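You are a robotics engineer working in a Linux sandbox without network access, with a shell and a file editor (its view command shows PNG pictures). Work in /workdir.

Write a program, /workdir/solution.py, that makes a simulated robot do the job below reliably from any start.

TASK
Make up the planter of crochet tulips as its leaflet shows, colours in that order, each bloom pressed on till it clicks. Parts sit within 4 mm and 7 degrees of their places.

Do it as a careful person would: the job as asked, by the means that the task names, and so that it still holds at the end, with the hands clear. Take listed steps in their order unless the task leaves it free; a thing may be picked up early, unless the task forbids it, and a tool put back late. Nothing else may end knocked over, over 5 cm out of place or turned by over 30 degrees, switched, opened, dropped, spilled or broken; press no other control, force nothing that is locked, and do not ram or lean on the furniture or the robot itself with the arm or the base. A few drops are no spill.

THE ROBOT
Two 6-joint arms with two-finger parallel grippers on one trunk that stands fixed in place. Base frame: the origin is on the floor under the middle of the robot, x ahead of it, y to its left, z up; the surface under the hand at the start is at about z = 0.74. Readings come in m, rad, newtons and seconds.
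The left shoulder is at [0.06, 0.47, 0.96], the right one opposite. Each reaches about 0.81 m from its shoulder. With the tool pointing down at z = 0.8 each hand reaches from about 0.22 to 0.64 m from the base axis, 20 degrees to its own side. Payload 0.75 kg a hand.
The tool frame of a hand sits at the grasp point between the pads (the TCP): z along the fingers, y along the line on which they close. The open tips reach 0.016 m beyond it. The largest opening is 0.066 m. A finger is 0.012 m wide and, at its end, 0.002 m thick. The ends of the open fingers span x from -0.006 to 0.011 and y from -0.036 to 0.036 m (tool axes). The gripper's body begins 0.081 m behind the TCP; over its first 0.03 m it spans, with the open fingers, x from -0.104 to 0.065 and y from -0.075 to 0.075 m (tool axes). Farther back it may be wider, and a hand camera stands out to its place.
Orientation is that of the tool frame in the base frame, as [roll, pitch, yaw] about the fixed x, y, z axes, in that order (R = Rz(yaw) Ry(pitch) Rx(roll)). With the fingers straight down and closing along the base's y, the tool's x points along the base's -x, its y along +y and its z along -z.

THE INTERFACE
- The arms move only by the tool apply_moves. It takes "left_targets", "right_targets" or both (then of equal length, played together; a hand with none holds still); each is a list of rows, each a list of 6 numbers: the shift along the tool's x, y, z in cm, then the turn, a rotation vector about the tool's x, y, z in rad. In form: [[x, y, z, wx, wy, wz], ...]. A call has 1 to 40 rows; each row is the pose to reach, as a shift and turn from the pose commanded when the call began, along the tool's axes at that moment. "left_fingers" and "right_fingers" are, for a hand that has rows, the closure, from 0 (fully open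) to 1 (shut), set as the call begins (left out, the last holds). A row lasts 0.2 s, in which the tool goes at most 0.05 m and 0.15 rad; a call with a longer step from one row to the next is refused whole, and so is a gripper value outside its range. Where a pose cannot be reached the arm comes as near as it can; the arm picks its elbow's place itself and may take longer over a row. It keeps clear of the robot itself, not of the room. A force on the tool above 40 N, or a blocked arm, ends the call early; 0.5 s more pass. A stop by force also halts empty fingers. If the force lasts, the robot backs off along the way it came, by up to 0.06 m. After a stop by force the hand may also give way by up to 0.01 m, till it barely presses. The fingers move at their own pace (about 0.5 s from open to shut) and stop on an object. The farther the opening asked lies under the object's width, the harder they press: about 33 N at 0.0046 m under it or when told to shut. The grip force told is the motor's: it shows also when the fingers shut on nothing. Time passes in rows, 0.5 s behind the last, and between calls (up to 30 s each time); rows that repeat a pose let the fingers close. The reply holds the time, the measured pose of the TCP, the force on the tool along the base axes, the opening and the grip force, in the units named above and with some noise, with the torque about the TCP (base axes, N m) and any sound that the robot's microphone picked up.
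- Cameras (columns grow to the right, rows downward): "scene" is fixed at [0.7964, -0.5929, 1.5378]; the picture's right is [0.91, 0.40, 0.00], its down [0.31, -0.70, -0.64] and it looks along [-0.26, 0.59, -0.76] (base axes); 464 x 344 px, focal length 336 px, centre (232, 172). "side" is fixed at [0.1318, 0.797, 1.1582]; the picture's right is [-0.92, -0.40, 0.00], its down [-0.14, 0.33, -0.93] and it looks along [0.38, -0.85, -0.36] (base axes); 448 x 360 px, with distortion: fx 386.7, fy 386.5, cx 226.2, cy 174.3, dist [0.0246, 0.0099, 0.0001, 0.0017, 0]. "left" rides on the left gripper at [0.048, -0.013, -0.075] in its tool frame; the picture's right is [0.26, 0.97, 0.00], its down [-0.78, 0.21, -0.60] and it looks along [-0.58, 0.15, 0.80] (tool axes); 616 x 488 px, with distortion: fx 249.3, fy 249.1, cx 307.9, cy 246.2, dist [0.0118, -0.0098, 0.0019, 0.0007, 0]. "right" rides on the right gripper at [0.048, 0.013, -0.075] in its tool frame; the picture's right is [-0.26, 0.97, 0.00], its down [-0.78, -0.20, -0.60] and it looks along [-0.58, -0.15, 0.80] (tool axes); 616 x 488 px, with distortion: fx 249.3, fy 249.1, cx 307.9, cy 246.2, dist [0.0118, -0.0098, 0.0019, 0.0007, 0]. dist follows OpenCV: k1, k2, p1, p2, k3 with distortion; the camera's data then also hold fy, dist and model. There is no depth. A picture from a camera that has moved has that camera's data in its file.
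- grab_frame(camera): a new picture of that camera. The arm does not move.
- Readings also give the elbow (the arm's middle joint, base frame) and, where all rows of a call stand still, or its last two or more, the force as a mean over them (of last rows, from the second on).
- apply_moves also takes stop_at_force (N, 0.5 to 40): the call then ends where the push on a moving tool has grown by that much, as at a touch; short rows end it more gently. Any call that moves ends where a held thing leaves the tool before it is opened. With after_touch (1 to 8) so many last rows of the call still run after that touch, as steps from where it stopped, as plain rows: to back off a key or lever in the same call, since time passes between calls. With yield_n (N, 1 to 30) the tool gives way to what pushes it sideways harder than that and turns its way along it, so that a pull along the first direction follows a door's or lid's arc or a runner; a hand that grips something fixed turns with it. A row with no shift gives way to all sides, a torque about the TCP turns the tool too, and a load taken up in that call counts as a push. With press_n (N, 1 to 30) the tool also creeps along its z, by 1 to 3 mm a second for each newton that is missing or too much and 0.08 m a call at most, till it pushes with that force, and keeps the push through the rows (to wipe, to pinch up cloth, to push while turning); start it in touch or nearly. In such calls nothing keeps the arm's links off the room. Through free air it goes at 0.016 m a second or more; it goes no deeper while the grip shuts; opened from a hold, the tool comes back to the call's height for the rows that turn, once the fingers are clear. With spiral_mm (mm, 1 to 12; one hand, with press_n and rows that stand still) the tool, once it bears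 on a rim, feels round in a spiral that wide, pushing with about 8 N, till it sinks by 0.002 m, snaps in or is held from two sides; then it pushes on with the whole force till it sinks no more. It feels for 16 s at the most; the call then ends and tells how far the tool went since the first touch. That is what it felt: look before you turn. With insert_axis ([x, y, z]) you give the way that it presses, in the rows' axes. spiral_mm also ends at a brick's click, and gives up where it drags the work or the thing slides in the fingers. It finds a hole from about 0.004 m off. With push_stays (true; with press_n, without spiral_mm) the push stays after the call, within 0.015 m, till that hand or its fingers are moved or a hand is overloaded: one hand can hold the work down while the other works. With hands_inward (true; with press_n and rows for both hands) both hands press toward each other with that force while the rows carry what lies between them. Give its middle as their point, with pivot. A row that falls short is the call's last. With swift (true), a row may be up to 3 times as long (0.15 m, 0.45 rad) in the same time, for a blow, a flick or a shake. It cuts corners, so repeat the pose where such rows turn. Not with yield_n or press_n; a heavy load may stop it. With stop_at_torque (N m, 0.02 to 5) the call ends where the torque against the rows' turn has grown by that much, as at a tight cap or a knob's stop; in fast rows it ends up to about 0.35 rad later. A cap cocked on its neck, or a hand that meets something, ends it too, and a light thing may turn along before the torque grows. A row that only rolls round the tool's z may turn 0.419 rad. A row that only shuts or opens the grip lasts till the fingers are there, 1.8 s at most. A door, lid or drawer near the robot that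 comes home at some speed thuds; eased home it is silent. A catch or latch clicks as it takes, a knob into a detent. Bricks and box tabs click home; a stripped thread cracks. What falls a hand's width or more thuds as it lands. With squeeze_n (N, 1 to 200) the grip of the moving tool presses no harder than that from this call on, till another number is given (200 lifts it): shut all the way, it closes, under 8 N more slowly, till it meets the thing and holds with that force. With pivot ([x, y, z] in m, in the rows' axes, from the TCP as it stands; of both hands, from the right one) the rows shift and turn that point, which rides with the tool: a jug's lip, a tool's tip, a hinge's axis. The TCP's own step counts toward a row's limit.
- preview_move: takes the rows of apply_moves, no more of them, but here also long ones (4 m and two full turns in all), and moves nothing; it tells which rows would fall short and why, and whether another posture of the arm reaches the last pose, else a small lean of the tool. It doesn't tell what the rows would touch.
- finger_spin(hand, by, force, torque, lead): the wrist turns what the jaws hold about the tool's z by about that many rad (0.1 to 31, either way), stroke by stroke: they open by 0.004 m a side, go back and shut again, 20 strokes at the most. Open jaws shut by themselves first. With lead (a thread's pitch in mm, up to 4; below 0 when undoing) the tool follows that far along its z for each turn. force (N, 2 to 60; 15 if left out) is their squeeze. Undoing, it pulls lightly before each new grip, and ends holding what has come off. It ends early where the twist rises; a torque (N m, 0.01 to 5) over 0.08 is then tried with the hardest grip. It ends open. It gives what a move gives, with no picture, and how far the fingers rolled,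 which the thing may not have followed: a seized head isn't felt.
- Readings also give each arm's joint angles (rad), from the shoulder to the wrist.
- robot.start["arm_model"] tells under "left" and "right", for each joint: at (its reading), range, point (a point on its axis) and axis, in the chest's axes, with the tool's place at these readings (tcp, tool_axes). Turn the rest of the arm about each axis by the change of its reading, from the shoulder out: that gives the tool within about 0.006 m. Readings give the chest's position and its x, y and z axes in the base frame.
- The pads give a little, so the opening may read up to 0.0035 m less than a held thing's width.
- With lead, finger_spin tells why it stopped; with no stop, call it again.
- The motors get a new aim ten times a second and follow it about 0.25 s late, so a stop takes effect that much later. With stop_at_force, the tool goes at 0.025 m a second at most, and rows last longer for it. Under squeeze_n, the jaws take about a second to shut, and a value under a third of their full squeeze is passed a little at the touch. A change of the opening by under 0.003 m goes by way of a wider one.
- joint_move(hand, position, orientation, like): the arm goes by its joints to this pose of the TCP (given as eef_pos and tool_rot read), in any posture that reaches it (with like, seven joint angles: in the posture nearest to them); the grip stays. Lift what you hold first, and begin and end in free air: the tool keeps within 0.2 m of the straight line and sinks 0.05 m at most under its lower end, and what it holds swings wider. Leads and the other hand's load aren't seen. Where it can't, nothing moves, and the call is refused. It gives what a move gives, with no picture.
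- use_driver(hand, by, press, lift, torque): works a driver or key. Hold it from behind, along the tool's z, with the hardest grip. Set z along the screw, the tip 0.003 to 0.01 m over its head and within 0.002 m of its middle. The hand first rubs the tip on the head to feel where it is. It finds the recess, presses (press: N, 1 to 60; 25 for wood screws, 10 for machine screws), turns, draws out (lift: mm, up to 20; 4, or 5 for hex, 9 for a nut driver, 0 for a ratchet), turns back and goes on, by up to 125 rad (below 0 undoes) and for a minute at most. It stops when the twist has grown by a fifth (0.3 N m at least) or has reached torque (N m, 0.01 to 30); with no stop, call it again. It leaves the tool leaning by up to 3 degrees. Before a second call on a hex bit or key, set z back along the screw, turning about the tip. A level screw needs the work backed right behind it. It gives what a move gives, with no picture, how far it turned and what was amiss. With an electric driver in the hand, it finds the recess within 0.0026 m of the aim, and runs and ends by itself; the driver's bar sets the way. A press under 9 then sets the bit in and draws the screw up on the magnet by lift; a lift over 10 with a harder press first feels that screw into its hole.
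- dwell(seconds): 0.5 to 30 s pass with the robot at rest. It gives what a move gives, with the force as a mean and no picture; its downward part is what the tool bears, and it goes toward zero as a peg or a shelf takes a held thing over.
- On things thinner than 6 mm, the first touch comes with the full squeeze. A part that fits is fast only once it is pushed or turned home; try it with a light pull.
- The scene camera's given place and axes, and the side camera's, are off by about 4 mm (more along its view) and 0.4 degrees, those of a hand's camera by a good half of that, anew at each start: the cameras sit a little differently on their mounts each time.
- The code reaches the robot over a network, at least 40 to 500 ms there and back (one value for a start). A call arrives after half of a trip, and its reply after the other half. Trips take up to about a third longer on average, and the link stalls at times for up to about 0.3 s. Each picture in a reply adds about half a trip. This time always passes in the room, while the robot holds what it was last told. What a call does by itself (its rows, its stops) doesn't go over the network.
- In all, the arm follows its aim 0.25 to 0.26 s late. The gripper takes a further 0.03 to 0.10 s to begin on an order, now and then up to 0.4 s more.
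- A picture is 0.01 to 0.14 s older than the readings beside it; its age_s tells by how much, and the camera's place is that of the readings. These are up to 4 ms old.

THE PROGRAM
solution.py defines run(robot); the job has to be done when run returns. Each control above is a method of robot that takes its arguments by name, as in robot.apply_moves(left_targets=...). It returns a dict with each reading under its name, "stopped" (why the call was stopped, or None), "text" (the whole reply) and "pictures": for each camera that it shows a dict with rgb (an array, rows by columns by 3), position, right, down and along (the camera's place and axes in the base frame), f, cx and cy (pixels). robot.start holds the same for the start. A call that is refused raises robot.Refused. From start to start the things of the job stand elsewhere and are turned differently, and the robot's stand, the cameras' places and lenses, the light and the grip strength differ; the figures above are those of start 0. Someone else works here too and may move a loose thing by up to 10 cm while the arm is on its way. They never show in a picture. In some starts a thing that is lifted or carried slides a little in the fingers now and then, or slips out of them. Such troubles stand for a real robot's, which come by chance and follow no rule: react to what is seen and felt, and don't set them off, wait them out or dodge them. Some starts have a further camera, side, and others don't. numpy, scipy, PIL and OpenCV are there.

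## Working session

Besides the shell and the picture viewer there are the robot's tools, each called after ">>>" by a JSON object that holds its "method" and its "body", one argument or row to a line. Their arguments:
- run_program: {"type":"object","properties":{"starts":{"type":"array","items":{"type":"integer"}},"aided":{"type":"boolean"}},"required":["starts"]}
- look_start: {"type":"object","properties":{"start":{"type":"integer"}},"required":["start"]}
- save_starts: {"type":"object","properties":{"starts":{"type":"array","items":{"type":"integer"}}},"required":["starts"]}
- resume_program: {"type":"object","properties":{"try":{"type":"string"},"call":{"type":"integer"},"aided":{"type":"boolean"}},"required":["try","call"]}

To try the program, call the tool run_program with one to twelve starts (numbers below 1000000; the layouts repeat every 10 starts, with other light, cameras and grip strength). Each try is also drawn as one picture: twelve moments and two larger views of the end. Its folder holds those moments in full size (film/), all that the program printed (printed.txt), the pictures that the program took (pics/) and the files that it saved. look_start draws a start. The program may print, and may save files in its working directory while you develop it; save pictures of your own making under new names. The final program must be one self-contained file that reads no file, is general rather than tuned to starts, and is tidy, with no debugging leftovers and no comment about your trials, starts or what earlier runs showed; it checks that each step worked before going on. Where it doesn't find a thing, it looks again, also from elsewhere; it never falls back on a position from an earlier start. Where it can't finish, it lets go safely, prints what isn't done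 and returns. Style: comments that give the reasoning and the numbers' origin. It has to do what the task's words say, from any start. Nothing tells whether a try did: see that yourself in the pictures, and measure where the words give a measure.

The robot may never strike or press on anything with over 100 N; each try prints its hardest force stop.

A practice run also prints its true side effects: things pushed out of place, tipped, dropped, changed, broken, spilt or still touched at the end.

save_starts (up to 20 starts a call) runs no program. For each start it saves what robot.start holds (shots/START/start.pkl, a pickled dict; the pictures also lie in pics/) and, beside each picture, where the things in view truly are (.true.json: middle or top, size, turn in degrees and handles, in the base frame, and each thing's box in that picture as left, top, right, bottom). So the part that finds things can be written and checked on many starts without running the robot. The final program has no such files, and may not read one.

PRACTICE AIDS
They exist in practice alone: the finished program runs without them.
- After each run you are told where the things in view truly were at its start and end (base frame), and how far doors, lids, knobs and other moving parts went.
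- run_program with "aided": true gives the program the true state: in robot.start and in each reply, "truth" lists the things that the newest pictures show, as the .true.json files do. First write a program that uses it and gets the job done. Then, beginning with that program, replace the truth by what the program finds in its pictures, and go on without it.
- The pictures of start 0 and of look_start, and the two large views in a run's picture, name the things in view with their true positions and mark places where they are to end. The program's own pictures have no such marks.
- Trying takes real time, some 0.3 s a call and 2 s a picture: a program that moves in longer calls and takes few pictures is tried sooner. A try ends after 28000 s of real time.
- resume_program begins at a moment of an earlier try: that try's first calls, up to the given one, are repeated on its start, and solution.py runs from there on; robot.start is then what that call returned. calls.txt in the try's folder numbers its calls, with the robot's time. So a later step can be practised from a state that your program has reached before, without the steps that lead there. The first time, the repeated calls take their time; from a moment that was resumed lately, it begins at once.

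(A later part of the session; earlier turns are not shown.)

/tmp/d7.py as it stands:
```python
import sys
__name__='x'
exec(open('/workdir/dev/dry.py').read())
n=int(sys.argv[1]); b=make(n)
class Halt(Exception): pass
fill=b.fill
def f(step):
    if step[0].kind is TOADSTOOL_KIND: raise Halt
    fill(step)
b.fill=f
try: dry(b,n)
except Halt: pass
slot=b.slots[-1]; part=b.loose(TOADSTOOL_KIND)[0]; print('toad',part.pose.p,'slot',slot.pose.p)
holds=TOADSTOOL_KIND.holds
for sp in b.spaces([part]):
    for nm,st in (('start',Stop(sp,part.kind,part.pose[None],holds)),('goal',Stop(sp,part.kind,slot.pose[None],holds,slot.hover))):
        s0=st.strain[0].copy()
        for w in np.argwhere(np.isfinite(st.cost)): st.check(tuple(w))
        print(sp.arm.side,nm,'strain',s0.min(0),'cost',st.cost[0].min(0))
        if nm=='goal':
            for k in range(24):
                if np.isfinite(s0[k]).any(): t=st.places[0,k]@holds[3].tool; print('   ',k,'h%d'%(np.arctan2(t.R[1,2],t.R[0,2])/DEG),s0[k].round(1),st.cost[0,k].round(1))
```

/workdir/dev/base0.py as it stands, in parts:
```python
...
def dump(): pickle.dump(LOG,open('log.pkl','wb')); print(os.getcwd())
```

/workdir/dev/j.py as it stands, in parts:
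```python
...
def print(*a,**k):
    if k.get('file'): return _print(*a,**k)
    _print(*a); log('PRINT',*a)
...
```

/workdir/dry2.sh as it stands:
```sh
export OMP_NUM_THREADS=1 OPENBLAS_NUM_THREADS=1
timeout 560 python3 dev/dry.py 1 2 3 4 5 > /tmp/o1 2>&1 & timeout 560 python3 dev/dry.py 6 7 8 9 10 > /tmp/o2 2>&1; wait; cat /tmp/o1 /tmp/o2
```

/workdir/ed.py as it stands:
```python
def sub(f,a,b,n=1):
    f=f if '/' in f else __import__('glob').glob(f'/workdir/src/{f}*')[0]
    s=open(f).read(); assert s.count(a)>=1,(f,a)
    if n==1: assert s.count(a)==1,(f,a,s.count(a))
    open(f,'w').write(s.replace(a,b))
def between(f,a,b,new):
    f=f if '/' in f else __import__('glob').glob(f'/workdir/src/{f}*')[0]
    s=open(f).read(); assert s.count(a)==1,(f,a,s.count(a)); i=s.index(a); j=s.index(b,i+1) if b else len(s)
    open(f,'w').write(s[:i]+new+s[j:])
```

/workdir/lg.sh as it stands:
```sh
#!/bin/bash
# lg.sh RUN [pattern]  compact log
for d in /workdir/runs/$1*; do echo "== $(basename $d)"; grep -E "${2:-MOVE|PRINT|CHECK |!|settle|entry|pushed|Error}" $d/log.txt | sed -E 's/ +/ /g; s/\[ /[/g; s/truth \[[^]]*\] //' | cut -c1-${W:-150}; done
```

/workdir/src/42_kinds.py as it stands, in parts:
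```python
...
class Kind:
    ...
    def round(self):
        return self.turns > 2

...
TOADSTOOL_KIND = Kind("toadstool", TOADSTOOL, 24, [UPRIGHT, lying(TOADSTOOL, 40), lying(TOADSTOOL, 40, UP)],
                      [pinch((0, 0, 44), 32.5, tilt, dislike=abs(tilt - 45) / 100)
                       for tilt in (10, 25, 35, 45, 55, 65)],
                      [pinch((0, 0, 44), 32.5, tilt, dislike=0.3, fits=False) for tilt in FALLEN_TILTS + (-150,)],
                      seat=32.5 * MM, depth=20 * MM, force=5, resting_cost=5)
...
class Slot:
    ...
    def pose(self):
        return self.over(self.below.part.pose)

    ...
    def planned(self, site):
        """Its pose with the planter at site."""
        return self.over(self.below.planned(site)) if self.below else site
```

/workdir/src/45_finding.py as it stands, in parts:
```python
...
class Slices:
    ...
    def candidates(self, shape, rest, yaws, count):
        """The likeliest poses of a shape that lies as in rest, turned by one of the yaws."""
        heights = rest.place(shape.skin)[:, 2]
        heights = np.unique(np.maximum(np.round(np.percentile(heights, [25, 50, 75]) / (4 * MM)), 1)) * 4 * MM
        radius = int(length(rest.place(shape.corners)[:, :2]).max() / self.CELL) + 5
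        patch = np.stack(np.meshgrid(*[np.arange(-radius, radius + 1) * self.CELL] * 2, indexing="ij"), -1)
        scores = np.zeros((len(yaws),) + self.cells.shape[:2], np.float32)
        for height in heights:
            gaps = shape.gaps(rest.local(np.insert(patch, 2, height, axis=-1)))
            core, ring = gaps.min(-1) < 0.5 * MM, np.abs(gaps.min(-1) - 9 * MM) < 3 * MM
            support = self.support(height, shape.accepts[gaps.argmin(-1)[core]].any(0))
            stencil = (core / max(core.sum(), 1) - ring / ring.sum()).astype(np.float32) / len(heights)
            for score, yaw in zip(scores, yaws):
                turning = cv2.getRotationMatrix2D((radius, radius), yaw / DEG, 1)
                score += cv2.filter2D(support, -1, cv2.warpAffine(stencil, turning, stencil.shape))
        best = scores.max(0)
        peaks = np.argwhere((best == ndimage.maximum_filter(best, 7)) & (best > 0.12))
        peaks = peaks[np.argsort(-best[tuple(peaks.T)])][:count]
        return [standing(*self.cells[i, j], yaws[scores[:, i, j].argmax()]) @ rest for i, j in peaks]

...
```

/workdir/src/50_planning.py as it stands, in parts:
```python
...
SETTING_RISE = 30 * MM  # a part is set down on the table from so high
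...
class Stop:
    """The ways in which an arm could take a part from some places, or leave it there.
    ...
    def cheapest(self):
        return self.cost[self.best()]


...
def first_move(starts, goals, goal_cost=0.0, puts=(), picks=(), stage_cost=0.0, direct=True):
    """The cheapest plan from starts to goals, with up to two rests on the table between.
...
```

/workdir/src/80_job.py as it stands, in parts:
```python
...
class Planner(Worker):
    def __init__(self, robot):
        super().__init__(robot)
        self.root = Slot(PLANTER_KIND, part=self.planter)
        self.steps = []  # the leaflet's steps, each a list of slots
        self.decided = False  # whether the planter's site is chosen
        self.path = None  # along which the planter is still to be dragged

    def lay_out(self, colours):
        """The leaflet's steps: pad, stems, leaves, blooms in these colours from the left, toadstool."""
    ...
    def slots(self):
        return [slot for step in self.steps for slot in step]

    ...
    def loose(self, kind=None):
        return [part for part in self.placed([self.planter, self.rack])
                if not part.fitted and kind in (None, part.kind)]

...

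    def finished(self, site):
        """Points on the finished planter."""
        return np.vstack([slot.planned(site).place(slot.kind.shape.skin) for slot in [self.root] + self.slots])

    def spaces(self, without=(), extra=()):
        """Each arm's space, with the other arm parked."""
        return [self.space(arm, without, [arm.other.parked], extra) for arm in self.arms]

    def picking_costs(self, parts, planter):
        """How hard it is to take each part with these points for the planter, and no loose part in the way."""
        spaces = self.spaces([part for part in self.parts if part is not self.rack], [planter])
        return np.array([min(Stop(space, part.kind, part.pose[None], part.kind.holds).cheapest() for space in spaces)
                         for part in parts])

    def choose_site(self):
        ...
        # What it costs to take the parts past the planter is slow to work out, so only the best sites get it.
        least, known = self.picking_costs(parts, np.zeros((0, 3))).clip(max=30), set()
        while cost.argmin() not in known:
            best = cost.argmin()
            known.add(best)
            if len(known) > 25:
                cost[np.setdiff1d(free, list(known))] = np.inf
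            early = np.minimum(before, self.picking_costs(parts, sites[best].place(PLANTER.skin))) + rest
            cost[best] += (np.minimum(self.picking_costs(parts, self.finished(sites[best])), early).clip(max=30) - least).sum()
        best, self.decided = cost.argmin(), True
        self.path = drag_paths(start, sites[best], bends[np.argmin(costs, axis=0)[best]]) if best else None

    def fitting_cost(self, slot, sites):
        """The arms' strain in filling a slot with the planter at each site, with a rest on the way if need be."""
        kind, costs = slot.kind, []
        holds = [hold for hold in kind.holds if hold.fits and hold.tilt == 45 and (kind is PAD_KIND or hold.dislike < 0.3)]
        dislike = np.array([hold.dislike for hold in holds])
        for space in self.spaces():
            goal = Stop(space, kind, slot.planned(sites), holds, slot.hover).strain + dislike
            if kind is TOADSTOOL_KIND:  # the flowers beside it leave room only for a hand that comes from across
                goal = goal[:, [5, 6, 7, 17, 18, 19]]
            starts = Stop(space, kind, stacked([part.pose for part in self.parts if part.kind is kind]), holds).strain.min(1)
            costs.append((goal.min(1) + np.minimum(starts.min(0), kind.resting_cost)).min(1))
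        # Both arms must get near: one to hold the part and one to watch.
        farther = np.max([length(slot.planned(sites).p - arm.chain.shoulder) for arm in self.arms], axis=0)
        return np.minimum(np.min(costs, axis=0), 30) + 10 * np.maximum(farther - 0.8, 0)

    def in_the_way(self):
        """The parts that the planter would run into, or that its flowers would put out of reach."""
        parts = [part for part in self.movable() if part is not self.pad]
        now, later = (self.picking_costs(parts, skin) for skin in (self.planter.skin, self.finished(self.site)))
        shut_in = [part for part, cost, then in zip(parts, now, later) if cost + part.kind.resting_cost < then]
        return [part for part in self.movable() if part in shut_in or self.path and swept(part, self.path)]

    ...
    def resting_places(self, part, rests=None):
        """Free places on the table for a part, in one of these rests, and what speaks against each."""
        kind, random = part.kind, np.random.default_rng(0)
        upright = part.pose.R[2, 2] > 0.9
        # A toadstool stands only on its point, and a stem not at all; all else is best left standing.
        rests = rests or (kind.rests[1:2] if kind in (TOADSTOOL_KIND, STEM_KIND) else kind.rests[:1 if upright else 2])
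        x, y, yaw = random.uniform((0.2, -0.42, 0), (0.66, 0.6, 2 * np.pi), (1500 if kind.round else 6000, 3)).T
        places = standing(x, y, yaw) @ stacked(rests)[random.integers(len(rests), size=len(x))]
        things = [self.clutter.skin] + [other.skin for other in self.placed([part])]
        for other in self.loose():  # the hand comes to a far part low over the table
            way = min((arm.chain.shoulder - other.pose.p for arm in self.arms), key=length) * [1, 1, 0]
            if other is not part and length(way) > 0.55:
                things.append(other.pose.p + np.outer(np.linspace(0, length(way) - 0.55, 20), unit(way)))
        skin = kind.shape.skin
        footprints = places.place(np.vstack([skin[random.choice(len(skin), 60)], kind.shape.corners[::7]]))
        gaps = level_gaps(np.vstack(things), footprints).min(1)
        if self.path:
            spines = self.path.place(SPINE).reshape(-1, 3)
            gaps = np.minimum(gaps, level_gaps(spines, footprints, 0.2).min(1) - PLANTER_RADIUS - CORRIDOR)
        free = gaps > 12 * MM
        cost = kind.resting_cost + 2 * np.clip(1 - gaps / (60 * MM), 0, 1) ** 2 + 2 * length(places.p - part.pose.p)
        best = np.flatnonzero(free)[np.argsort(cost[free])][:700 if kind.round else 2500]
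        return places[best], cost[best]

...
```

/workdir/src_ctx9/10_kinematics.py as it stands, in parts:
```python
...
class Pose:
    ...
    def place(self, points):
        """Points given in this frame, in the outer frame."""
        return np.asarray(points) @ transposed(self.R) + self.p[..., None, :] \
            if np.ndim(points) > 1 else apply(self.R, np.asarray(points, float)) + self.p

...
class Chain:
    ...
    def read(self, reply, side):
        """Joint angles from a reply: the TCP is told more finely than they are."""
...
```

```bash
cd /workdir && cat > /tmp/d7b.py <<'EOF'
exec(open('/tmp/d7.py').read().split("holds=TOADSTOOL_KIND.holds")[0])
pickle.dump(([(p.pose.p,p.pose.R,p.fitted) for p in b.parts]),open(f'/tmp/st{n}.pkl','wb'))
kind=TOADSTOOL_KIND
holds=[*kind.holds,*kind.fallen_holds]
places,cost=b.resting_places(part); print(len(cost),'places x',places.p[:,0].min(),places.p[:,0].max(),'y',places.p[:,1].min(),places.p[:,1].max())
print('rest axis',places.R[0][:,2])
L,R=b.spaces([part])
put=Stop(L,kind,places,holds,SETTING_RISE).cost.min(1); pick=Stop(R,kind,places,holds).cost.min(1)
print('tilts',[h.tilt for h in holds])
print('put L',np.isfinite(put).sum(0)); print('pick R',np.isfinite(pick).sum(0))
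both=np.isfinite(put[:,2:6]).any(1)&np.isfinite(pick[:,1:6]).any(1); print('both',both.sum(),places.p[both][:10])
ok=np.isfinite(put[:,2:6]).any(1); print('L puts at',places.p[ok][np.argsort(places.p[ok,1])[:12],:2].tolist())
ok=np.isfinite(pick[:,1:6]).any(1); print('R picks at',places.p[ok][np.argsort(-places.p[ok,1])[:12],:2].round(2).tolist())
EOF
export OMP_NUM_THREADS=1 OPENBLAS_NUM_THREADS=1; python3 /tmp/d7b.py 7 > /tmp/o1 2>&1 & python3 /tmp/d7b.py 8 > /tmp/o2 2>&1; wait; cat /tmp/o1 /tmp/o2 | cut -c1-420; sed -n 110,286p src/10_kinematics.py
```

```text
toad [0.55 0.27 0.74] slot [ 0.32 -0.12  0.78]
700 places x 0.21911690409998819 0.6583463078379997 y -0.29576923932199145 0.5134209871874766
rest axis [0.88 0.37 0.29]
tilts [10, 25, 35, 45, 55, 65, 75, 90, 90, 105, 120, 135, 150]
put L [  0   0 318 343 358 370 407 299 393 366   0   0   0]
pick R [  0   0 128 135 134 129 131 133 135 132   0   0   0]
both 21 [[ 0.54  0.06  0.74]
 [ 0.55  0.03  0.74]
 [ 0.58  0.03  0.74]
 [ 0.29  0.23  0.74]
 [ 0.53 -0.01  0.74]
 [ 0.53 -0.01  0.74]
 [ 0.51 -0.01  0.74]
 [ 0.59 -0.03  0.74]
 [ 0.53 -0.05  0.74]
 [ 0.24  0.16  0.74]]
L puts at [[0.48942926514200485, -0.14706713792511444], [0.4907473701654179, -0.12504842155839802], [0.4609409345449072, -0.12499490161771781], [0.4487251097405176, -0.11855301621474718], [0.5000269562694013, -0.07703713600795359], [0.47337801389186057, -0.07533054998272404], [0.47227528027849086, -0.07286966547172025], [0.4196626251869101, -0.06954568429398805], [0.4448388402253942, -0.05630387328132064], [0.5307773
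R picks at [[0.29, 0.23], [0.23, 0.21], [0.24, 0.16], [0.24, 0.14], [0.24, 0.08], [0.25, 0.08], [0.55, 0.07], [0.54, 0.06], [0.48, 0.04], [0.55, 0.03], [0.57, 0.03], [0.58, 0.03]]
toad [0.68 0.14 0.74] slot [ 0.31 -0.14  0.78]
700 places x 0.23456103964148048 0.659528808859549 y -0.3498680257388259 0.5975286823046173
rest axis [ 0.61 -0.74  0.29]
tilts [10, 25, 35, 45, 55, 65, 75, 90, 90, 105, 120, 135, 150]
put L [  0   0 284 316 334 342 354 286 356 337   0   0   0]
pick R [  0   0 136 142 142 143 141 144 141 146   0   0   0]
both 23 [[ 0.58  0.03  0.74]
 [ 0.54  0.06  0.74]
 [ 0.55  0.03  0.74]
 [ 0.59 -0.03  0.74]
 [ 0.53 -0.01  0.74]
 [ 0.53 -0.01  0.74]
 [ 0.51 -0.01  0.74]
 [ 0.53 -0.05  0.74]
 [ 0.49  0.    0.74]
 [ 0.47 -0.08  0.74]]
L puts at [[0.48942926514200485, -0.14706713792511444], [0.4907473701654179, -0.12504842155839802], [0.4609409345449072, -0.12499490161771781], [0.4487251097405176, -0.11855301621474718], [0.46131605499702916, -0.11434005765907723], [0.44605469898219785, -0.08317665335307728], [0.5000269562694013, -0.07703713600795359], [0.47337801389186057, -0.07533054998272404], [0.47227528027849086, -0.07286966547172025], [0.41966
R picks at [[0.29, 0.23], [0.24, 0.16], [0.55, 0.07], [0.54, 0.06], [0.44, 0.06], [0.48, 0.04], [0.55, 0.03], [0.57, 0.03], [0.58, 0.03], [0.47, 0.02], [0.48, 0.02], [0.45, 0.01]]

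    def nudged(self, step):
        """Shifted by step[:3] and turned about its own origin by step[3:]."""
        return Pose(self.p + step[:3], turn(step[3:]) @ self.R)

    def toward(self, goal, share):
        share = np.asarray(share, float)[..., None]
        return Pose(self.p + share * (goal.p - self.p),
                    turn(share * rotvec_of(goal.R @ self.R.T)) @ self.R)


def standing(x, y, yaw=0.0, z=TABLE_Z):
    x, y, yaw, z = np.broadcast_arrays(x, y, yaw, z)
    return Pose(np.stack([x, y, z], -1).astype(float), about(2, yaw))


def stacked(poses, axis=0):
    return Pose(np.stack([pose.p for pose in poses], axis), np.stack([pose.R for pose in poses], axis))


def yaw_of(pose):
    return np.arctan2(pose.R[..., 1, 0], pose.R[..., 0, 0])


def angle_between(a, b):
    return np.arctan2(length(np.cross(a, b)), (a * b).sum(-1))


# ----------------------------------------------------------------------------
# The arm's kinematics, and how its readings differ from the truth
# ----------------------------------------------------------------------------

JOINTS = [0, 1, 3, 4, 5, 6]  # the third of the seven readings is a dummy

# What is unknown about an arm at each start, with its likely size. The task
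# gives 2 to 6 degrees for the hand (mostly in the wrist's three joints) and a
# good half of 4 mm and 0.4 degrees for the camera's seat.
OFFSETS, FLEX, BASE_SHIFT, BASE_TILT = slice(0, 6), slice(6, 9), slice(9, 12), slice(12, 14)
CAMERA_SHIFT, CAMERA_TURN = slice(14, 17), slice(17, 20)
ERROR_SIZES = np.r_[np.array([1.5, 1, 1.5, 4, 4, 4]) * DEG, [0.1 * DEG, 0.15 * DEG, 0.3 * DEG],
                    [4 * MM] * 3, [0.2 * DEG] * 2, [3 * MM] * 3, [0.25 * DEG] * 3]


class Chain:
    """Six joints: swivel, shoulder, elbow, forearm twist, wrist bend, roll.

    All functions take arrays of postures or poses. "Read" angles are what the
    motors report; "true" angles have the calibrated errors added.
    """

    def __init__(self, start, side):
        model = start["arm_model"][side]
        point, axis = (np.array(model[key], float)[JOINTS] for key in ("point", "axis"))
        tcp, at = np.array(model["tcp"]), np.array(model["at"])[JOINTS]
        # The left arm mirrors the right: its axial joints count the other way.
        forward = [UP, axis[1], axis[2], point[4] - point[2], axis[4], tcp - point[4]]
        self.sign = np.sign((axis * forward).sum(1))
        self.limits = np.sort(np.array(model["range"])[JOINTS] * self.sign[:, None], axis=1)
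        self.shoulder = point[1] + np.round(start["chest position"], 3)
        self.upper, self.fore = length(point[2] - point[1]), length(point[4] - point[2])
        self.hand = length(tcp - point[4])
        # The upper arm is cranked: it leans by this much at a reading of zero.
        upper = about(2, -self.sign[0] * at[0]) @ (point[2] - point[1])
        self.crank = np.arctan2(upper[0], upper[2]) - at[1]
        self.errors = np.zeros(len(ERROR_SIZES))
        self.anchor = Pose(np.zeros(3), np.eye(3))  # puts the table level at TABLE_Z
        picture = start["pictures"][side]
        axes = np.array([picture["right"], picture["down"], picture["along"]]).T
        camera = Pose(np.array(picture["position"]), Rotation.from_matrix(axes).as_matrix())
        self.nominal_mount = tool_reading(start, side).inverse() @ camera

    def links(self, q):
        """Elbow, wrist, tool pose and joint axes of the faultless arm."""
        q = np.asarray(q, float)
        swivel = about(2, q[..., 0])
        upper = swivel @ about(1, q[..., 1] + self.crank)
        fore = swivel @ about(1, q[..., 1] + q[..., 2])
        twisted = fore @ about(2, q[..., 3])
        R = twisted @ about(1, q[..., 4]) @ about(2, q[..., 5])
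        elbow = self.shoulder + self.upper * upper[..., 2]
        wrist = elbow + self.fore * fore[..., 2]
        axes = np.stack([swivel[..., 2], swivel[..., 1], swivel[..., 1],
                         fore[..., 2], twisted[..., 1], R[..., 2]], axis=-2)
        return elbow, wrist, Pose(wrist + self.hand * R[..., 2], R), axes

    def nominal(self, q):
        return self.links(q)[2]

    def jacobian(self, q):
        elbow, wrist, tool, axes = self.links(q)
        pivots = np.array([self.shoulder, self.shoulder, elbow, wrist, wrist, wrist])
        return np.c_[np.cross(axes, tool.p - pivots), axes].T

    def weight_torque(self, q):
        """Gravity's torque on each joint (N m), for three links of about 0.8 kg each."""
        elbow, wrist, tool, axes = self.links(q)
        upper, fore, hand = elbow - self.shoulder, wrist - elbow, 0.4 * (tool.p - wrist)
        levers = np.stack([2.5 * upper + 1.5 * fore + hand] * 2 + [1.5 * fore + hand] + [hand] * 3, axis=-2)
        return 7.8 * (axes[..., 1] * levers[..., 0] - axes[..., 0] * levers[..., 1])

    def _misreading(self, q, errors):
        flex = np.zeros(6)
        flex[[1, 2, 4]] = errors[FLEX]
        return errors[OFFSETS] + flex * self.weight_torque(q)

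    def _base(self, errors):
        R = turn(np.r_[errors[BASE_TILT], 0])
        return self.anchor @ Pose(self.shoulder + errors[BASE_SHIFT] - R @ self.shoulder, R)

    def mount(self, errors=None):
        """The hand camera's pose in the tool frame."""
        errors = self.errors if errors is None else errors
        return self.nominal_mount.nudged(np.r_[errors[CAMERA_SHIFT], errors[CAMERA_TURN]])

    def tool(self, q, errors=None):
        """Where the tool truly is at these read angles."""
        errors = self.errors if errors is None else errors
        return self._base(errors) @ self.nominal(q + self._misreading(q, errors))

    def camera(self, q, errors=None):
        return self.tool(q, errors) @ self.mount(errors)

    def solve(self, pose):
        """Read angles that truly put the tool at pose."""
        true = self.solve_nominal(self._base(self.errors).inverse() @ pose)
        return true - self._misreading(true - self.errors[OFFSETS], self.errors)

    def solve_nominal(self, pose):
        """The faultless arm's posture for a pose: elbow up, wrist bend positive."""
        wrist = pose.p - self.hand * pose.R[..., 2] - self.shoulder
        swivel = np.arctan2(wrist[..., 1], wrist[..., 0])
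        a, b, c = self.upper, self.fore, length(wrist)
        bend = np.arccos(np.clip((c * c - a * a - b * b) / (2 * a * b), -1, 1))
        lean = (np.arctan2(length(wrist[..., :2]), wrist[..., 2])
                - np.arctan2(b * np.sin(bend), a + b * np.cos(bend)))
        W = transposed(about(2, swivel) @ about(1, lean + bend)) @ pose.R
        return np.stack([swivel, lean - self.crank, bend + self.crank,
                         np.arctan2(W[..., 1, 2], W[..., 0, 2]),
                         np.arccos(np.clip(W[..., 2, 2], -1, 1)),
                         np.arctan2(W[..., 2, 1], -W[..., 2, 0])], axis=-1)

    def _leeway(self, q):
        """How far (rad) a posture is from the shoulder's stop, the other stops, a straight elbow and a straight wrist."""
        least = np.minimum(q, q + self.errors[OFFSETS])
        stops = np.minimum(q - self.limits[:, 0], self.limits[:, 1] - q)
        return np.stack([stops[..., 1], np.delete(stops, 1, axis=-1).min(-1),
                         least[..., 2] - self.crank, least[..., 4]], axis=-1)

    def possible(self, q):
        return (self._leeway(q) > [-0.01, 0.02, 0.25, 0.07]).all(-1)

    def strain(self, q):
        """0 for an easy posture, 5 at the edge of those to plan with, inf beyond it.

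        Near a straight elbow friction reads as a large force and stops the arm;
        near a straight wrist the forearm and the hand spin against each other.
        The farthest parts can be had only with the shoulder almost at its stop.
        """
        edge, easy = np.array([0.0, 0.1, 0.35, 0.12]), np.array([0.2, 0.45, 1.0, 0.6])
        short = np.maximum(easy - self._leeway(q), 0) / (easy - edge)
        return np.where(short.max(-1) > 1, np.inf, (short ** 2 + 4 * short ** 8).sum(-1))

    def read(self, reply, side):
        """Joint angles from a reply: the TCP is told more finely than they are."""
        coarse = self.sign * np.array(reply[side + "_joint angles"])[JOINTS]
        told, model = tool_reading(reply, side), self.nominal(coarse)
        miss = np.r_[told.p - model.p, rotvec_of(told.R @ model.R.T)]
        weight = 1 / np.array([0.1 * MM] * 3 + [0.6e-3] * 3)
        rows = np.vstack([self.jacobian(coarse) * weight[:, None], np.eye(6) / 0.7e-3])
        return coarse + np.linalg.lstsq(rows, np.r_[miss * weight, np.zeros(6)], rcond=None)[0]


def tool_reading(reply, side):
    return Pose(np.array(reply[side + "_eef_pos"], float),
                Rotation.from_euler("xyz", reply[side + "_tool_rot"]).as_matrix())
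```

```bash
cd /workdir && cat > /tmp/e3.py <<'EOF'
import sys; sys.path.insert(0,'/workdir')
from ed import *
sub('80','''  # the flowers beside it leave room only for a hand that comes from across
                goal = goal[:, [5, 6, 7, 17, 18, 19]]
''','''  # the flowers beside it leave room only for a hand that points toward them
                goal = goal[:, np.r_[-5:6]]
''')
sub('80','''    def finished(self, site):
        """Points on the finished planter."""
        return np.vstack([slot.planned(site).place(slot.kind.shape.skin) for slot in [self.root] + self.slots])
''','''    def finished(self, site):
        """Points on the planter with all its flowers."""
        return np.vstack([slot.planned(site).place(slot.kind.shape.skin) for slot in [self.root] + self.slots[:-1]])
''')
sub('80','''            cost[best] += (np.minimum(self.picking_costs(parts, self.finished(sites[best])), early).clip(max=30) - least).sum()
''','''            cost[best] += (np.minimum(self.picking_costs(parts, self.finished(sites[best])), early).clip(max=30) - least).sum()
            cost[best] += self.closing_cost(sites[best])
''')
sub('80','''    def in_the_way(self):''','''    def closing_cost(self, site):
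        """How hard it is to get the toadstool in beside the flowers. To change hands, it has to be laid down."""
        slot, kind = self.slots[-1], TOADSTOOL_KIND
        spaces = self.spaces([part for part in self.parts if part is not self.rack], [self.finished(site)])
        starts, goals = ([Stop(space, kind, pose[None], kind.holds, rise) for space in spaces]
                         for pose, rise in ((self.loose(kind)[0].pose, None), (slot.planned(site), slot.hover)))
        return min(first_move(starts, goals).cost, kind.resting_cost + min(goal.cheapest() for goal in goals), 30)

    def in_the_way(self):''')
sub('80','''        kind, random = part.kind, np.random.default_rng(0)
''','''        kind, random = part.kind, self.random
''')
sub('80','''        self.path = None  # along which the planter is still to be dragged
''','''        self.path = None  # along which the planter is still to be dragged
        self.random = np.random.default_rng(0)  # a plan that fails is tried with other resting places next time
''')
sub('80','''        x, y, yaw = random.uniform((0.2, -0.42, 0), (0.66, 0.6, 2 * np.pi), (1500 if kind.round else 6000, 3)).T
''','''        count = 700 if kind.round and all(rest.R[2, 2] > 0.9 for rest in rests) else 2500  # more where its yaw matters
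        x, y, yaw = random.uniform((0.2, -0.42, 0), (0.66, 0.6, 2 * np.pi), (int(2.4 * count), 3)).T
''')
sub('80','[:700 if kind.round else 2500]','[:count]')
EOF
python3 /tmp/e3.py && time sh dry2.sh 2>&1 | cut -c1-900
```

```text
1 site [52,6,100] 10s pa>[28,4]:L3.0 DRAG:L0.9@19[52,6,100] pa:L1.2 (27,87) (34,117) st:L0.1 (21,102) st:L0.4 (21,102) st:L0.4 (21,102) st:L0.0 (21,102) st:L0.5 (21,117) le:L1.9 (26,72) le:L2.0 (26,57) le>[26,0]:L5.9 le:R2.0 (21,91) le:L2.1 (21,72) le>[65,45]:L5.7 le:L2.3 (26,87) re>[33,-12]:R3.2 re:L0.0 (21,116) ye:L0.0 (21,116) pu:R0.6 (21,84) wh:R0.1 (21,106) pi:R0.1 (21,106) to:R0.1 (21,91) DONE 39s
2 site [42,7,-167] 20s re>[37,36]:L4.5 DRAG:L0.0@0[42,7,-167] pa:R1.5 (27,93) (27,63) st:L0.5 (26,102) st:L0.0 (26,71) st:L0.4 (26,86) st:L0.4 (21,101) st:L0.0 (21,101) le:L2.5 (21,116) le:L2.4 (17,117) le:L4.4 (21,116) le>[65,49]:L5.4 le:L2.1 (17,117) le>[52,40]:L5.8 le:L2.1 (17,117) re:L0.0 (21,86) ye:R1.0 (17,101) pu:R0.1 (17,123) wh:R0.1 (17,122) pi:R2.3 (17,108) to:L0.2 (26,86) DONE 46s
3 site [54,0,42] 37s wh>[58,-18]:R3.0 pa>[27,-16]:L3.5 DRAG:L7.5@19[59,9,76] DRAG:R7.1@-100[54,0,42] pa:R1.9 (27,93) (34,123) st:L0.7 (21,99) st:L0.5 (26,84) st:L0.1 (21,98) st:L0.0 (21,99) st:L0.4 (21,99) le>[47,50]:L5.6 le:L2.4 (21,99) le:L2.2 (21,113) le:L5.2 (21,116) le>[63,56]:L6.0 le:L2.4 (21,113) le>[65,43]:L6.9 le:L2.3 (21,113) re:L0.4 (21,114) ye:R4.5 (17,109) pu:R0.4 (21,124) wh:R0.0 (21,108) pi:R0.1 (21,108) to:L0.2 (21,99) DONE 83s
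4 site [34,12,95] 52s pi>[52,-16]:R2.9 ye>[45,45]:L3.4 pa>[28,-26]:R3.3 to>[26,41]:L6.5 DRAG:L0.1@0[34,12,95] pa:R1.2 (27,88) (34,118) st:L0.0 (21,103) st:L0.4 (26,106) st:L0.4 (26,106) st:L0.0 (26,106) st:L0.5 (26,89) le:L1.6 (21,137) le:L1.7 (21,137) le:L2.0 (21,104) le:L2.2 (21,104) le>[64,19]:L5.7 le:L2.1 (17,104) re:L3.3 (21,127) ye:L0.0 (21,133) pu:R0.2 (37,103) wh:R0.0 (21,117) pi:R0.0 (17,117) to:L0.8 (21,89) DONE 103s
5 site [52,-1,73] 3s pa>[64,-37]:R3.8 DRAG:R0.8@-19[52,-1,73] pa:R1.5 (27,94) (34,64) st:L0.4 (21,100) st:L0.5 (26,85) st:L0.4 (21,100) st:L0.5 (26,84) st:L0.0 (26,84) le:L2.3 (26,100) le:L2.1 (21,115) le>[34,11]:L5.7 le:R2.1 (26,65) le>[64,35]:L5.3 le:L2.2 (21,100) le>[65,28]:L6.3 le:L2.1 (17,115) re:R2.9 (17,110) ye:L0.0 (21,114) pu:R0.2 (21,94) wh:R0.0 (21,109) pi:R0.0 (21,109) to:R0.2 (21,110) DONE 30s
6 site [54,-1,52] 14s pa>[37,-41]:R3.5 DRAG:R0.6@-20[54,-1,52] pa:R1.8 (27,88) (34,118) st:L0.2 (21,104) st:L0.8 (26,74) st:L0.5 (21,104) st:L0.5 (21,119) st:L0.1 (21,104) le:L2.0 (21,104) le:L2.1 (21,119) le:L2.5 (17,119) le:L2.5 (26,104) le>[62,37]:L5.8 le:L2.3 (21,104) re>[39,-2]:R3.3 re:L0.2 (21,89) ye:R0.7 (17,104) pu:R0.7 (21,103) wh:R0.0 (21,103) pi:R0.0 (21,103) to:L0.3 (21,105) DONE 31s
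7 site [40,-1,60] 14s ye>[32,-32]:R2.8 pa>[29,13]:L3.9 DRAG:R0.6@0[40,-1,60] pa:L1.2 (27,98) (34,128) st:L0.0 (26,83) st:L0.4 (26,82) st:L0.4 (26,82) st:L0.5 (26,97) st:L0.0 (26,97) le:L3.1 (21,112) le:L5.1 (21,113) le:L3.8 (21,115) le:L5.4 (21,112) le>[29,12]:L5.3 le:L2.1 (21,113) re:R0.5 (17,113) ye:R0.0 (21,112) pu:R0.5 (17,128) wh:R0.0 (17,127) pi:R0.0 (21,112) to:L0.6 (21,98) DONE 53s
8 site [36,4,66] 68s ye>[33,-30]:R2.9 pi>[35,33]:L3.2 pa>[62,48]:L3.5 DRAG:R0.3@0[36,4,66] pa:L1.2 (27,89) (43,119) st:L0.0 (21,105) st:L0.4 (26,105) st:L0.4 (21,120) st:L0.5 (26,105) st:L0.0 (21,105) le:L2.3 (21,91) le:L2.5 (21,105) le:L3.5 (21,105) le:L4.9 (21,105) le>[33,24]:L5.5 le:L2.1 (17,121) re:R1.2 (17,102) ye:R0.1 (17,131) pu:L8.2 (21,83) wh:R0.0 (17,116) pi:L0.0 (17,120) to:L1.4 (21,105) DONE 116s
9 site [34,6,89] 70s pi>[29,-22]:R3.0 pa>[30,48]:L3.3 DRAG:L0.1@0[34,6,89] pa:L1.2 (27,96) (27,66) st:L0.0 (21,97) st:L0.4 (21,112) st:L0.4 (26,97) st:L0.0 (26,82) st:L0.5 (21,112) le:L1.5 (21,143) le:L1.8 (21,143) le:L1.9 (21,112) le>[53,41]:L5.2 le:L2.1 (21,112) le>[63,41]:L6.2 le:L2.1 (17,112) re:R0.9 (21,112) ye:R0.2 (21,97) pu:R3.6 (17,127) wh:R0.0 (21,112) pi:R0.0 (21,112) to:L1.1 (21,97) DONE 101s
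10 site [44,-1,71] 14s ye>[42,-31]:R2.8 pa>[26,9]:R3.3 DRAG:R0.5@-20[44,-1,71] pa:R1.2 (27,91) (27,61) st:L0.0 (21,101) st:L0.4 (21,101) st:L0.4 (21,101) st:L0.5 (26,101) st:L0.0 (21,101) le:L2.4 (21,101) le:L2.1 (17,116) le:L2.0 (21,116) le:L2.8 (21,116) le>[63,31]:L5.7 le:L2.1 (17,116) re:R0.8 (17,123) ye:R0.1 (21,108) pu:R0.0 (21,107) wh:R0.0 (21,107) pi:R0.0 (21,107) to:R0.3 (21,108) DONE 36s
real	5m38.229s
user	10m13.762s
sys	0m18.985s
```

```bash
cd /workdir && for r in 046_start12 046_start13; do echo == $r; W=150 ./lg.sh $r 'toadst|TOADST' | head -20; done
```

```text
== 046_start12
== 046_start12
[66 123s] find toadstool 30 [(np.float64(0.64), [712.0, 366.0, 736.0], np.float64(1.0))]
[748 1432s] MOVE toadstool left 1.5 from [71.2 36.6] slot 16 [51.3 3.5] h-106 t65 at [0. 0. 44.]
[752 1444s] fit [173] TOADSTOOL a0.73 s75 d[0.6 0.3 0.4] r[0. 0. -0.4] q1.7
[757 1453s] fit*21 [174] TOADSTOOL a0.45 s69 d[-1.4 2.1 0.2] r[0.8 0.8 0. ] q2.1
[762 1465s] fit [175, 176] TOADSTOOL a0.62 s142 d[-0. 0.9 0.1] r[-1.3 1.4 0.1] q0.7 EYELETS a0.89 s79 d[0.2 0.4 0.7] r[-0. -0. 0.1] q1.6
[779 1487s] fit*21 [177, 178] TOADSTOOL a0.33 s51 d[0.2 -0.8 0.6] r[0.1 0.2 0. ] q2.1
[783 1492s] fit [179, 180] TOADSTOOL a0.70 s162 d[0.4 -0.3 1. ] r[0.9 -0.4 0. ] q0.9 PAD a0.83 s130 d[0.1 0.2 -0.1] r[0. -0. -0.2] q1.1
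[783 1492s] CHECK 16 toadstool 0.5 True [0.4 -0.1 2.3] [0.9 -0.4 0. ] d[-3.1 -8. -2.5] yaw39.0 tilt0 z[0.78, 0.839]
[798 1539s] fit [181, 182, 183, 184, 185, 186] TOADSTOOL a0.82 s205 d[-0.2 -0.4 0. ] r[-1.3 -0.5 -0. ] q1.0 PAD a0.91 s537 d[0. -0. 0.1] r[0. 0. -0.] 
[798 1539s] CHECK 16 toadstool 0.8 False [-0.2 -0.4 3.1] [-1.3 -0.5 0. ] d[-2.9 -7.4 -2.3] yaw39.0 tilt0 z[0.78, 0.839]
[799 1547s] MOVE adjust toadstool
[802 1556s] fit [187] TOADSTOOL a0.69 s75 d[-1.2 -1.5 0.1] r[0.6 0.8 -2.7] q2.2
[814 1570s] fit*21 [188, 189] TOADSTOOL a0.38 s43 d[0.3 1.6 1.2] r[-0.6 -0. -0. ] q2.9
[818 1575s] fit*21 [190, 191] TOADSTOOL a0.55 s71 d[-0.4 -0.2 -0.8] r[-0.9 0.2 0. ] q1.5 PAD a0.82 s100 d[-0.5 2.3 0.7] r[-0. -0. 0.1] q2.0
[818 1575s] CHECK 16 toadstool 1.4 True [0.1 -2.7 2.6] [-0.9 0.3 -0. ] d[-3.3 -5.7 -2.8] yaw34.0 tilt0 z[0.78, 0.839]
[831 1617s] fit [192, 193, 194, 195, 196, 197] TOADSTOOL a0.74 s270 d[-0.5 -0.4 -1.2] r[-0. 0. -0.] q0.9 PAD a0.96 s523 d[0. 0. -0.] r[0. 0. -0.] q0.4
[831 1617s] CHECK 16 toadstool 0.5 True [-0.5 -0.4 2.4] [-0. -0. 0.] d[-3.6 -6.6 -1.7] yaw34.0 tilt0 z[0.78, 0.839]
[880 1721s] fit [206, 207, 208, 209, 210, 211] TOADSTOOL a0.77 s276 d[-0.3 -0.7 -1.2] r[-0.6 0. -0.1] q0.9 PAD a0.93 s470 d[-0.3 0.2 0.2] r[-0. 0. 0.]
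[880 1721s] CHECK 16 toadstool 0.5 True [-0. -1. 2.3] [-0.6 0. 0. ] d[-3.4 -6.4 -1.6] yaw34.0 tilt0 z[0.78, 0.839]
== 046_start13
== 046_start13
[66 116s] find toadstool 30 [(np.float64(0.51), [512.0, 223.0, 739.0], np.float64(1.0))]
[104 221s] MOVE toadstool left 6.7 from [51.2 22.3] rest [38.7 25.9] h65 t45 at [0. 0. 44.]
[107 227s] fit [38] TOADSTOOL a0.65 s89 d[1.9 0.9 0.7] r[-0. -0. -0.1] q1.2
[112 235s] fit*21 [39] TOADSTOOL a0.52 s73 d[-1.7 -0.1 0.7] r[-1.3 2.9 0. ] q1.5
[114 242s] fit [40] TOADSTOOL a0.61 s90 d[-3.9 1.2 2. ] r[2.2 0.6 4.7] q0.4
[122 253s] fit [41] TOADSTOOL a0.69 s109 d[-0.8 1. 0.3] r[-0.2 0.7 1.8] q0.5
```

```bash
cd /workdir && grep -h "CHECK 16" runs/04[3-6]*/log.txt | cut -c1-170 | head -40; echo; grep -h "find toadstool" runs/046*/log.txt | cut -c1-150 | head -12;  grep -h "CHECK [6-9] \|CHECK 10 " runs/046_start1[25]/log.txt | cut -c1-170 | head -30
```

```text
[797 1783s]   CHECK 16 toadstool True True [0.1 0.3 1.7] [ 1.6 -0.7  0. ] truth [0.509, 0.024, 0.809] d[-3.5 -7.9 -2.5] yaw39.0 tilt0 z[0.78, 0.839]
[812 1830s]   CHECK 16 toadstool True True [-0.9 -0.6  1.8] [ 1.1  0.3 -0. ] truth [0.509, 0.024, 0.809] d[-3.  -7.3 -2.6] yaw39.0 tilt0 z[0.78, 0.839]
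[978 1838s]   CHECK 16 toadstool True True [0.3 0.1 1.7] [-0.7 -0.1 -0. ] truth [0.276, -0.149, 0.809] d[-3.4 -0.3 -2.5] yaw160.0 tilt0 z[0.78, 0.839]
[994 1894s]   CHECK 16 toadstool True True [0.4 0.5 1.3] [-0.6 -1.2  0. ] truth [0.276, -0.149, 0.809] d[-2.9 -0.7 -2.1] yaw160.0 tilt0 z[0.78, 0.839]
[783 1492s]   CHECK 16 toadstool 0.5 True [ 0.4 -0.1  2.3] [ 0.9 -0.4  0. ] truth [0.51, 0.027, 0.809] d[-3.1 -8.  -2.5] yaw39.0 tilt0 z[0.78, 0.839]
[798 1539s]   CHECK 16 toadstool 0.8 False [-0.2 -0.4  3.1] [-1.3 -0.5  0. ] truth [0.51, 0.027, 0.809] d[-2.9 -7.4 -2.3] yaw39.0 tilt0 z[0.78, 0.839]
[818 1575s]   CHECK 16 toadstool 1.4 True [ 0.1 -2.7  2.6] [-0.9  0.3 -0. ] truth [0.509, 0.027, 0.809] d[-3.3 -5.7 -2.8] yaw34.0 tilt0 z[0.78, 0.839]
[831 1617s]   CHECK 16 toadstool 0.5 True [-0.5 -0.4  2.4] [-0. -0.  0.] truth [0.509, 0.027, 0.809] d[-3.6 -6.6 -1.7] yaw34.0 tilt0 z[0.78, 0.839]
[880 1721s]   CHECK 16 toadstool 0.5 True [-0.  -1.   2.3] [-0.6  0.   0. ] truth [0.508, 0.028, 0.809] d[-3.4 -6.4 -1.6] yaw34.0 tilt0 z[0.78, 0.839]
[911 1798s]   CHECK 16 toadstool 0.5 True [ 0.3 -1.1  1.6] [-0.4  0.1  0. ] truth [0.508, 0.028, 0.809] d[-3.7 -7.4 -1.6] yaw34.0 tilt0 z[0.78, 0.839]
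[939 2039s]   CHECK 16 toadstool 0.4 True [1.2 1.9 1.8] [-0.3 -0.2  0. ] truth [0.479, -0.145, 0.809] d[-2.5  0.1 -3.4] yaw-20.0 tilt0 z[0.78, 0.839]
[955 2095s]   CHECK 16 toadstool 0.4 True [1.1 0.3 1.4] [-0.1 -0.5  0. ] truth [0.479, -0.145, 0.809] d[-2.6 -0.8 -2.8] yaw-20.0 tilt0 z[0.78, 0.839]
[925 1959s]   CHECK 16 toadstool inf False [ 3.2 -1.6  6.4] [-0.9 -0.4 -0. ] truth [0.41, -0.165, 0.809] d[-3.9  1.5 -7. ] yaw-4.0 tilt0 z[0.78, 0.839]
[927 1967s]   CHECK 16 toadstool 0.4 True [0.7 2.2 2.7] [-1.8  0.3 -0. ] truth [0.41, -0.165, 0.809] d[-1.5 -1.6 -3.6] yaw-4.0 tilt0 z[0.78, 0.839]
[943 2018s]   CHECK 16 toadstool 0.3 True [ 0.6 -0.4  2.3] [-0.5 -0.2 -0. ] truth [0.41, -0.165, 0.809] d[-0.8 -1.9 -3.3] yaw-4.0 tilt0 z[0.78, 0.839]
[1022 2201s]   CHECK 16 toadstool 0.4 True [ 1.  -1.   2.5] [-0.7 -1.1  0. ] truth [0.411, -0.165, 0.809] d[-0.  -1.1 -3.7] yaw-4.0 tilt0 z[0.78, 0.839]
[827 1691s]   CHECK 16 toadstool 0.4 True [2.1 1.8 1.8] [-0.2 -1.1 -0. ] truth [0.291, -0.145, 0.809] d[ 5.1 -1.3 -2.6] yaw87.0 tilt0 z[0.78, 0.839]
[843 1742s]   CHECK 16 toadstool 0.3 True [ 0.4 -0.   2. ] [-0.4 -0.5 -0. ] truth [0.291, -0.145, 0.809] d[ 4.7 -1.7 -2.6] yaw87.0 tilt0 z[0.78, 0.839]
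[1073 2300s]   CHECK 16 toadstool 0.3 True [0.4 0.  2.3] [-0.  -0.8 -0. ] truth [0.289, -0.144, 0.809] d[ 3.8 -0.9 -2.4] yaw87.0 tilt0 z[0.78, 0.839]
[1143 2468s]   CHECK 16 toadstool 0.4 True [-0.   0.9  2.5] [ 0.2  0.5 -0. ] truth [0.289, -0.142, 0.809] d[ 4.4 -2.1 -3.1] yaw88.0 tilt0 z[0.78, 0.839]
[1157 2527s]   CHECK 16 toadstool 0.3 True [0.8 0.  2.1] [-0.4 -1.  -0. ] truth [0.289, -0.142, 0.809] d[ 4.2 -1.6 -2.5] yaw88.0 tilt0 z[0.78, 0.839]

[66 147s]   find toadstool 30 [(np.float64(0.63), [361.0, 163.0, 742.0], np.float64(1.0))]
[67 138s]   find toadstool 30 [(np.float64(0.61), [387.0, 80.0, 741.0], np.float64(1.0))]
[66 123s]   find toadstool 30 [(np.float64(0.64), [712.0, 366.0, 736.0], np.float64(1.0))]
[66 116s]   find toadstool 30 [(np.float64(0.51), [512.0, 223.0, 739.0], np.float64(1.0))]
[66 126s]   find toadstool 30 [(np.float64(0.61), [421.0, 266.0, 740.0], np.float64(1.0))]
[66 142s]   find toadstool 30 [(np.float64(0.54), [440.0, 110.0, 742.0], np.float64(1.0))]
[881 1912s]   find toadstool 30 [(np.float64(0.6), [402.0, 136.0, 743.0], np.float64(0.32))]
[66 141s]   find toadstool 30 [(np.float64(0.56), [583.0, 279.0, 742.0], np.float64(1.0))]
[66 131s]   find toadstool 30 [(np.float64(0.53), [551.0, 273.0, 741.0], np.float64(1.0))]
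[66 133s]   find toadstool 30 [(np.float64(0.65), [678.0, 142.0, 740.0], np.float64(1.0))]
[66 118s]   find toadstool 30 [(np.float64(0.66), [672.0, 168.0, 739.0], np.float64(1.0))]
[394 762s]   CHECK 7 leaf pair 0.3 True [ 0.7 -0.3  0.8] [-0.6  0.2 -0.1] truth [0.31, 0.037, 0.836] d[-3.5 -6.   0.3] yaw-3.0 tilt0 z[0.8, 0.872]
[437 840s]   CHECK 9 leaf pair 0.4 True [-0.4  1.2  0.1] [0.4 0.  0.8] truth [0.409, 0.033, 0.836] d[-3.3 -6.6  0.7] yaw178.0 tilt0 z[0.8, 0.872]
[476 910s]   CHECK 6 leaf pair 0.4 True [ 2.3 -2.1  0.2] [-0.7 -0.1  0.6] truth [0.26, 0.054, 0.836] d[-3.3 -5.8 -0.5] yaw-3.0 tilt0 z[0.8, 0.872]
[534 1019s]   CHECK 8 leaf pair 0.4 True [ 0.3 -0.8  0.4] [-0.4  0.1  0.4] truth [0.36, 0.05, 0.836] d[-3.1 -7.4  0.4] yaw-3.0 tilt0 z[0.8, 0.872]
[592 1124s]   CHECK 10 leaf pair 0.4 True [ 0.6 -0.8  0.3] [0.1 0.4 0.2] truth [0.461, 0.045, 0.836] d[-3.  -7.6 -0.2] yaw178.0 tilt0 z[0.8, 0.872]
[798 1539s]   CHECK 6 leaf pair 0.3 True [ 0.2 -0.5 -0.2] [ 0.3 -0.5 -0.4] truth [0.261, 0.054, 0.836] d[-2.7 -5.1  1.1] yaw-3.0 tilt0 z[0.8, 0.872]
[798 1539s]   CHECK 7 leaf pair 0.3 True [ 0.8 -0.7  0. ] [ 0.2 -0.2 -0.3] truth [0.311, 0.036, 0.836] d[-3.  -5.2  0.8] yaw-3.0 tilt0 z[0.8, 0.872]
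[798 1539s]   CHECK 8 leaf pair 0.3 True [ 0.  -0.8  0.5] [-0.7 -0.1  0.2] truth [0.361, 0.05, 0.836] d[-2.8 -5.6  0.4] yaw-3.0 tilt0 z[0.8, 0.872]
[798 1539s]   CHECK 9 leaf pair 0.3 True [-0.7  0.3  0.3] [ 0.1 -0.   0.2] truth [0.409, 0.032, 0.836] d[-3.7 -6.4  0.5] yaw178.0 tilt0 z[0.8, 0.872]
[798 1539s]   CHECK 10 leaf pair 0.4 True [ 0.2 -0.6  0.6] [-0.3 -0.3  1.8] truth [0.461, 0.045, 0.836] d[-2.9 -6.8  0.3] yaw179.0 tilt0 z[0.8, 0.872]
[831 1617s]   CHECK 6 leaf pair 0.2 True [ 0.1 -0.3 -0.1] [ 0.5 -0.4 -0.3] truth [0.26, 0.054, 0.836] d[-3.4 -5.3  1. ] yaw-3.0 tilt0 z[0.8, 0.872]
[831 1617s]   CHECK 7 leaf pair 0.3 True [ 0.7 -0.2  0. ] [-0.  -0.1  0.4] truth [0.311, 0.036, 0.836] d[-2.6 -5.8  1. ] yaw-3.0 tilt0 z[0.8, 0.872]
[831 1617s]   CHECK 8 leaf pair 0.3 True [-0.4 -0.2  1. ] [-0.3  0.3 -0.1] truth [0.361, 0.05, 0.836] d[-2.5 -5.8 -0. ] yaw-3.0 tilt0 z[0.8, 0.872]
[831 1617s]   CHECK 9 leaf pair 0.3 True [-0.9  0.7  0.7] [ 0.1 -0.1  0.8] truth [0.409, 0.032, 0.836] d[-3.2 -6.6  0.3] yaw178.0 tilt0 z[0.8, 0.872]
[831 1617s]   CHECK 10 leaf pair 0.3 True [-0.4 -0.3  0.7] [0.  0.2 1.1] truth [0.461, 0.044, 0.836] d[-2.5 -7.7  0.2] yaw179.0 tilt0 z[0.8, 0.872]
[880 1721s]   CHECK 6 leaf pair 0.3 True [-0.  -1.4 -0.1] [ 0.1 -0.3 -0.5] truth [0.259, 0.055, 0.836] d[-2.9 -4.7  1. ] yaw-3.0 tilt0 z[0.8, 0.872]
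[880 1721s]   CHECK 7 leaf pair 0.4 True [ 1.  -0.5  0.5] [-0.1 -0.  -0.3] truth [0.309, 0.037, 0.836] d[-3.4 -5.6  0.5] yaw-3.0 tilt0 z[0.8, 0.872]
[880 1721s]   CHECK 8 leaf pair 0.3 True [-0.2 -0.2  0.5] [-0.1 -0.  -0.2] truth [0.359, 0.051, 0.836] d[-2.8 -5.9  0.5] yaw-3.0 tilt0 z[0.8, 0.872]
[880 1721s]   CHECK 9 leaf pair 0.3 True [-0.5  0.2  0.2] [ 0.1 -0.1  0.7] truth [0.408, 0.033, 0.836] d[-2.8 -6.1  1. ] yaw178.0 tilt0 z[0.8, 0.872]
[880 1721s]   CHECK 10 leaf pair 0.3 True [ 0.  -0.7  0.9] [-0.2  0.1  1.3] truth [0.459, 0.045, 0.836] d[-3.2 -7.3  0.4] yaw179.0 tilt0 z[0.8, 0.872]
[911 1798s]   CHECK 6 leaf pair 0.3 True [ 0.  -1.  -0.7] [ 0.2 -0.3 -0.4] truth [0.259, 0.055, 0.836] d[-2.9 -5.5  1.2] yaw-3.0 tilt0 z[0.8, 0.872]
[911 1798s]   CHECK 7 leaf pair 0.3 True [ 0.8 -0.7 -0.3] [ 0.4  0.1 -0.1] truth [0.309, 0.037, 0.836] d[-3.3 -5.8  0.9] yaw-3.0 tilt0 z[0.8, 0.872]
[911 1798s]   CHECK 8 leaf pair 0.3 True [-0.2 -0.7 -0.1] [-0.4 -0.2  0.5] truth [0.359, 0.051, 0.836] d[-2.7 -6.4  0.7] yaw-3.0 tilt0 z[0.8, 0.872]
[911 1798s]   CHECK 9 leaf pair 0.3 True [-0.7  0.3  0.1] [0.2 0.3 0.6] truth [0.408, 0.033, 0.836] d[-2.9 -7.2  0.6] yaw178.0 tilt0 z[0.8, 0.872]
[911 1798s]   CHECK 10 leaf pair 0.3 True [ 0.  -0.6  0.3] [0.2 0.3 1.2] truth [0.459, 0.046, 0.836] d[-3.2 -7.4  0.3] yaw179.0 tilt0 z[0.8, 0.872]
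[377 798s]   CHECK 6 leaf pair 0.4 True [0.5 0.8 0.7] [-0.1  0.2  0.2] truth [0.575, 0.087, 0.836] d[-1.9 -1.1 -1.4] yaw72.0 tilt0 z[0.8, 0.872]
[428 903s]   CHECK 8 leaf pair 0.4 True [0.8 0.1 0.7] [-0.1 -0.3 -0.4] truth [0.543, -0.009, 0.836] d[-2.  -1.5 -1.6] yaw-109.0 tilt0 z[0.8, 0.872]
[489 1043s]   CHECK 10 leaf pair 0.7 True [-0.8  0.   0.2] [0.1 0.1 0.5] truth [0.51, -0.104, 0.836] d[-2.8 -2.5 -1.4] yaw72.0 tilt0 z[0.8, 0.872]
[553 1184s]   CHECK 7 leaf pair 0.5 True [1.  0.7 0.5] [ 0.2 -0.3  1.3] truth [0.545, 0.044, 0.836] d[-1.5 -1.3 -1.6] yaw-107.0 tilt0 z[0.8, 0.872]
[611 1304s]   CHECK 9 leaf pair 0.6 True [ 0.6 -0.4  0. ] [0.3 0.1 0.9] truth [0.513, -0.052, 0.836] d[-1.1 -1.6 -1.4] yaw72.0 tilt0 z[0.8, 0.872]
```

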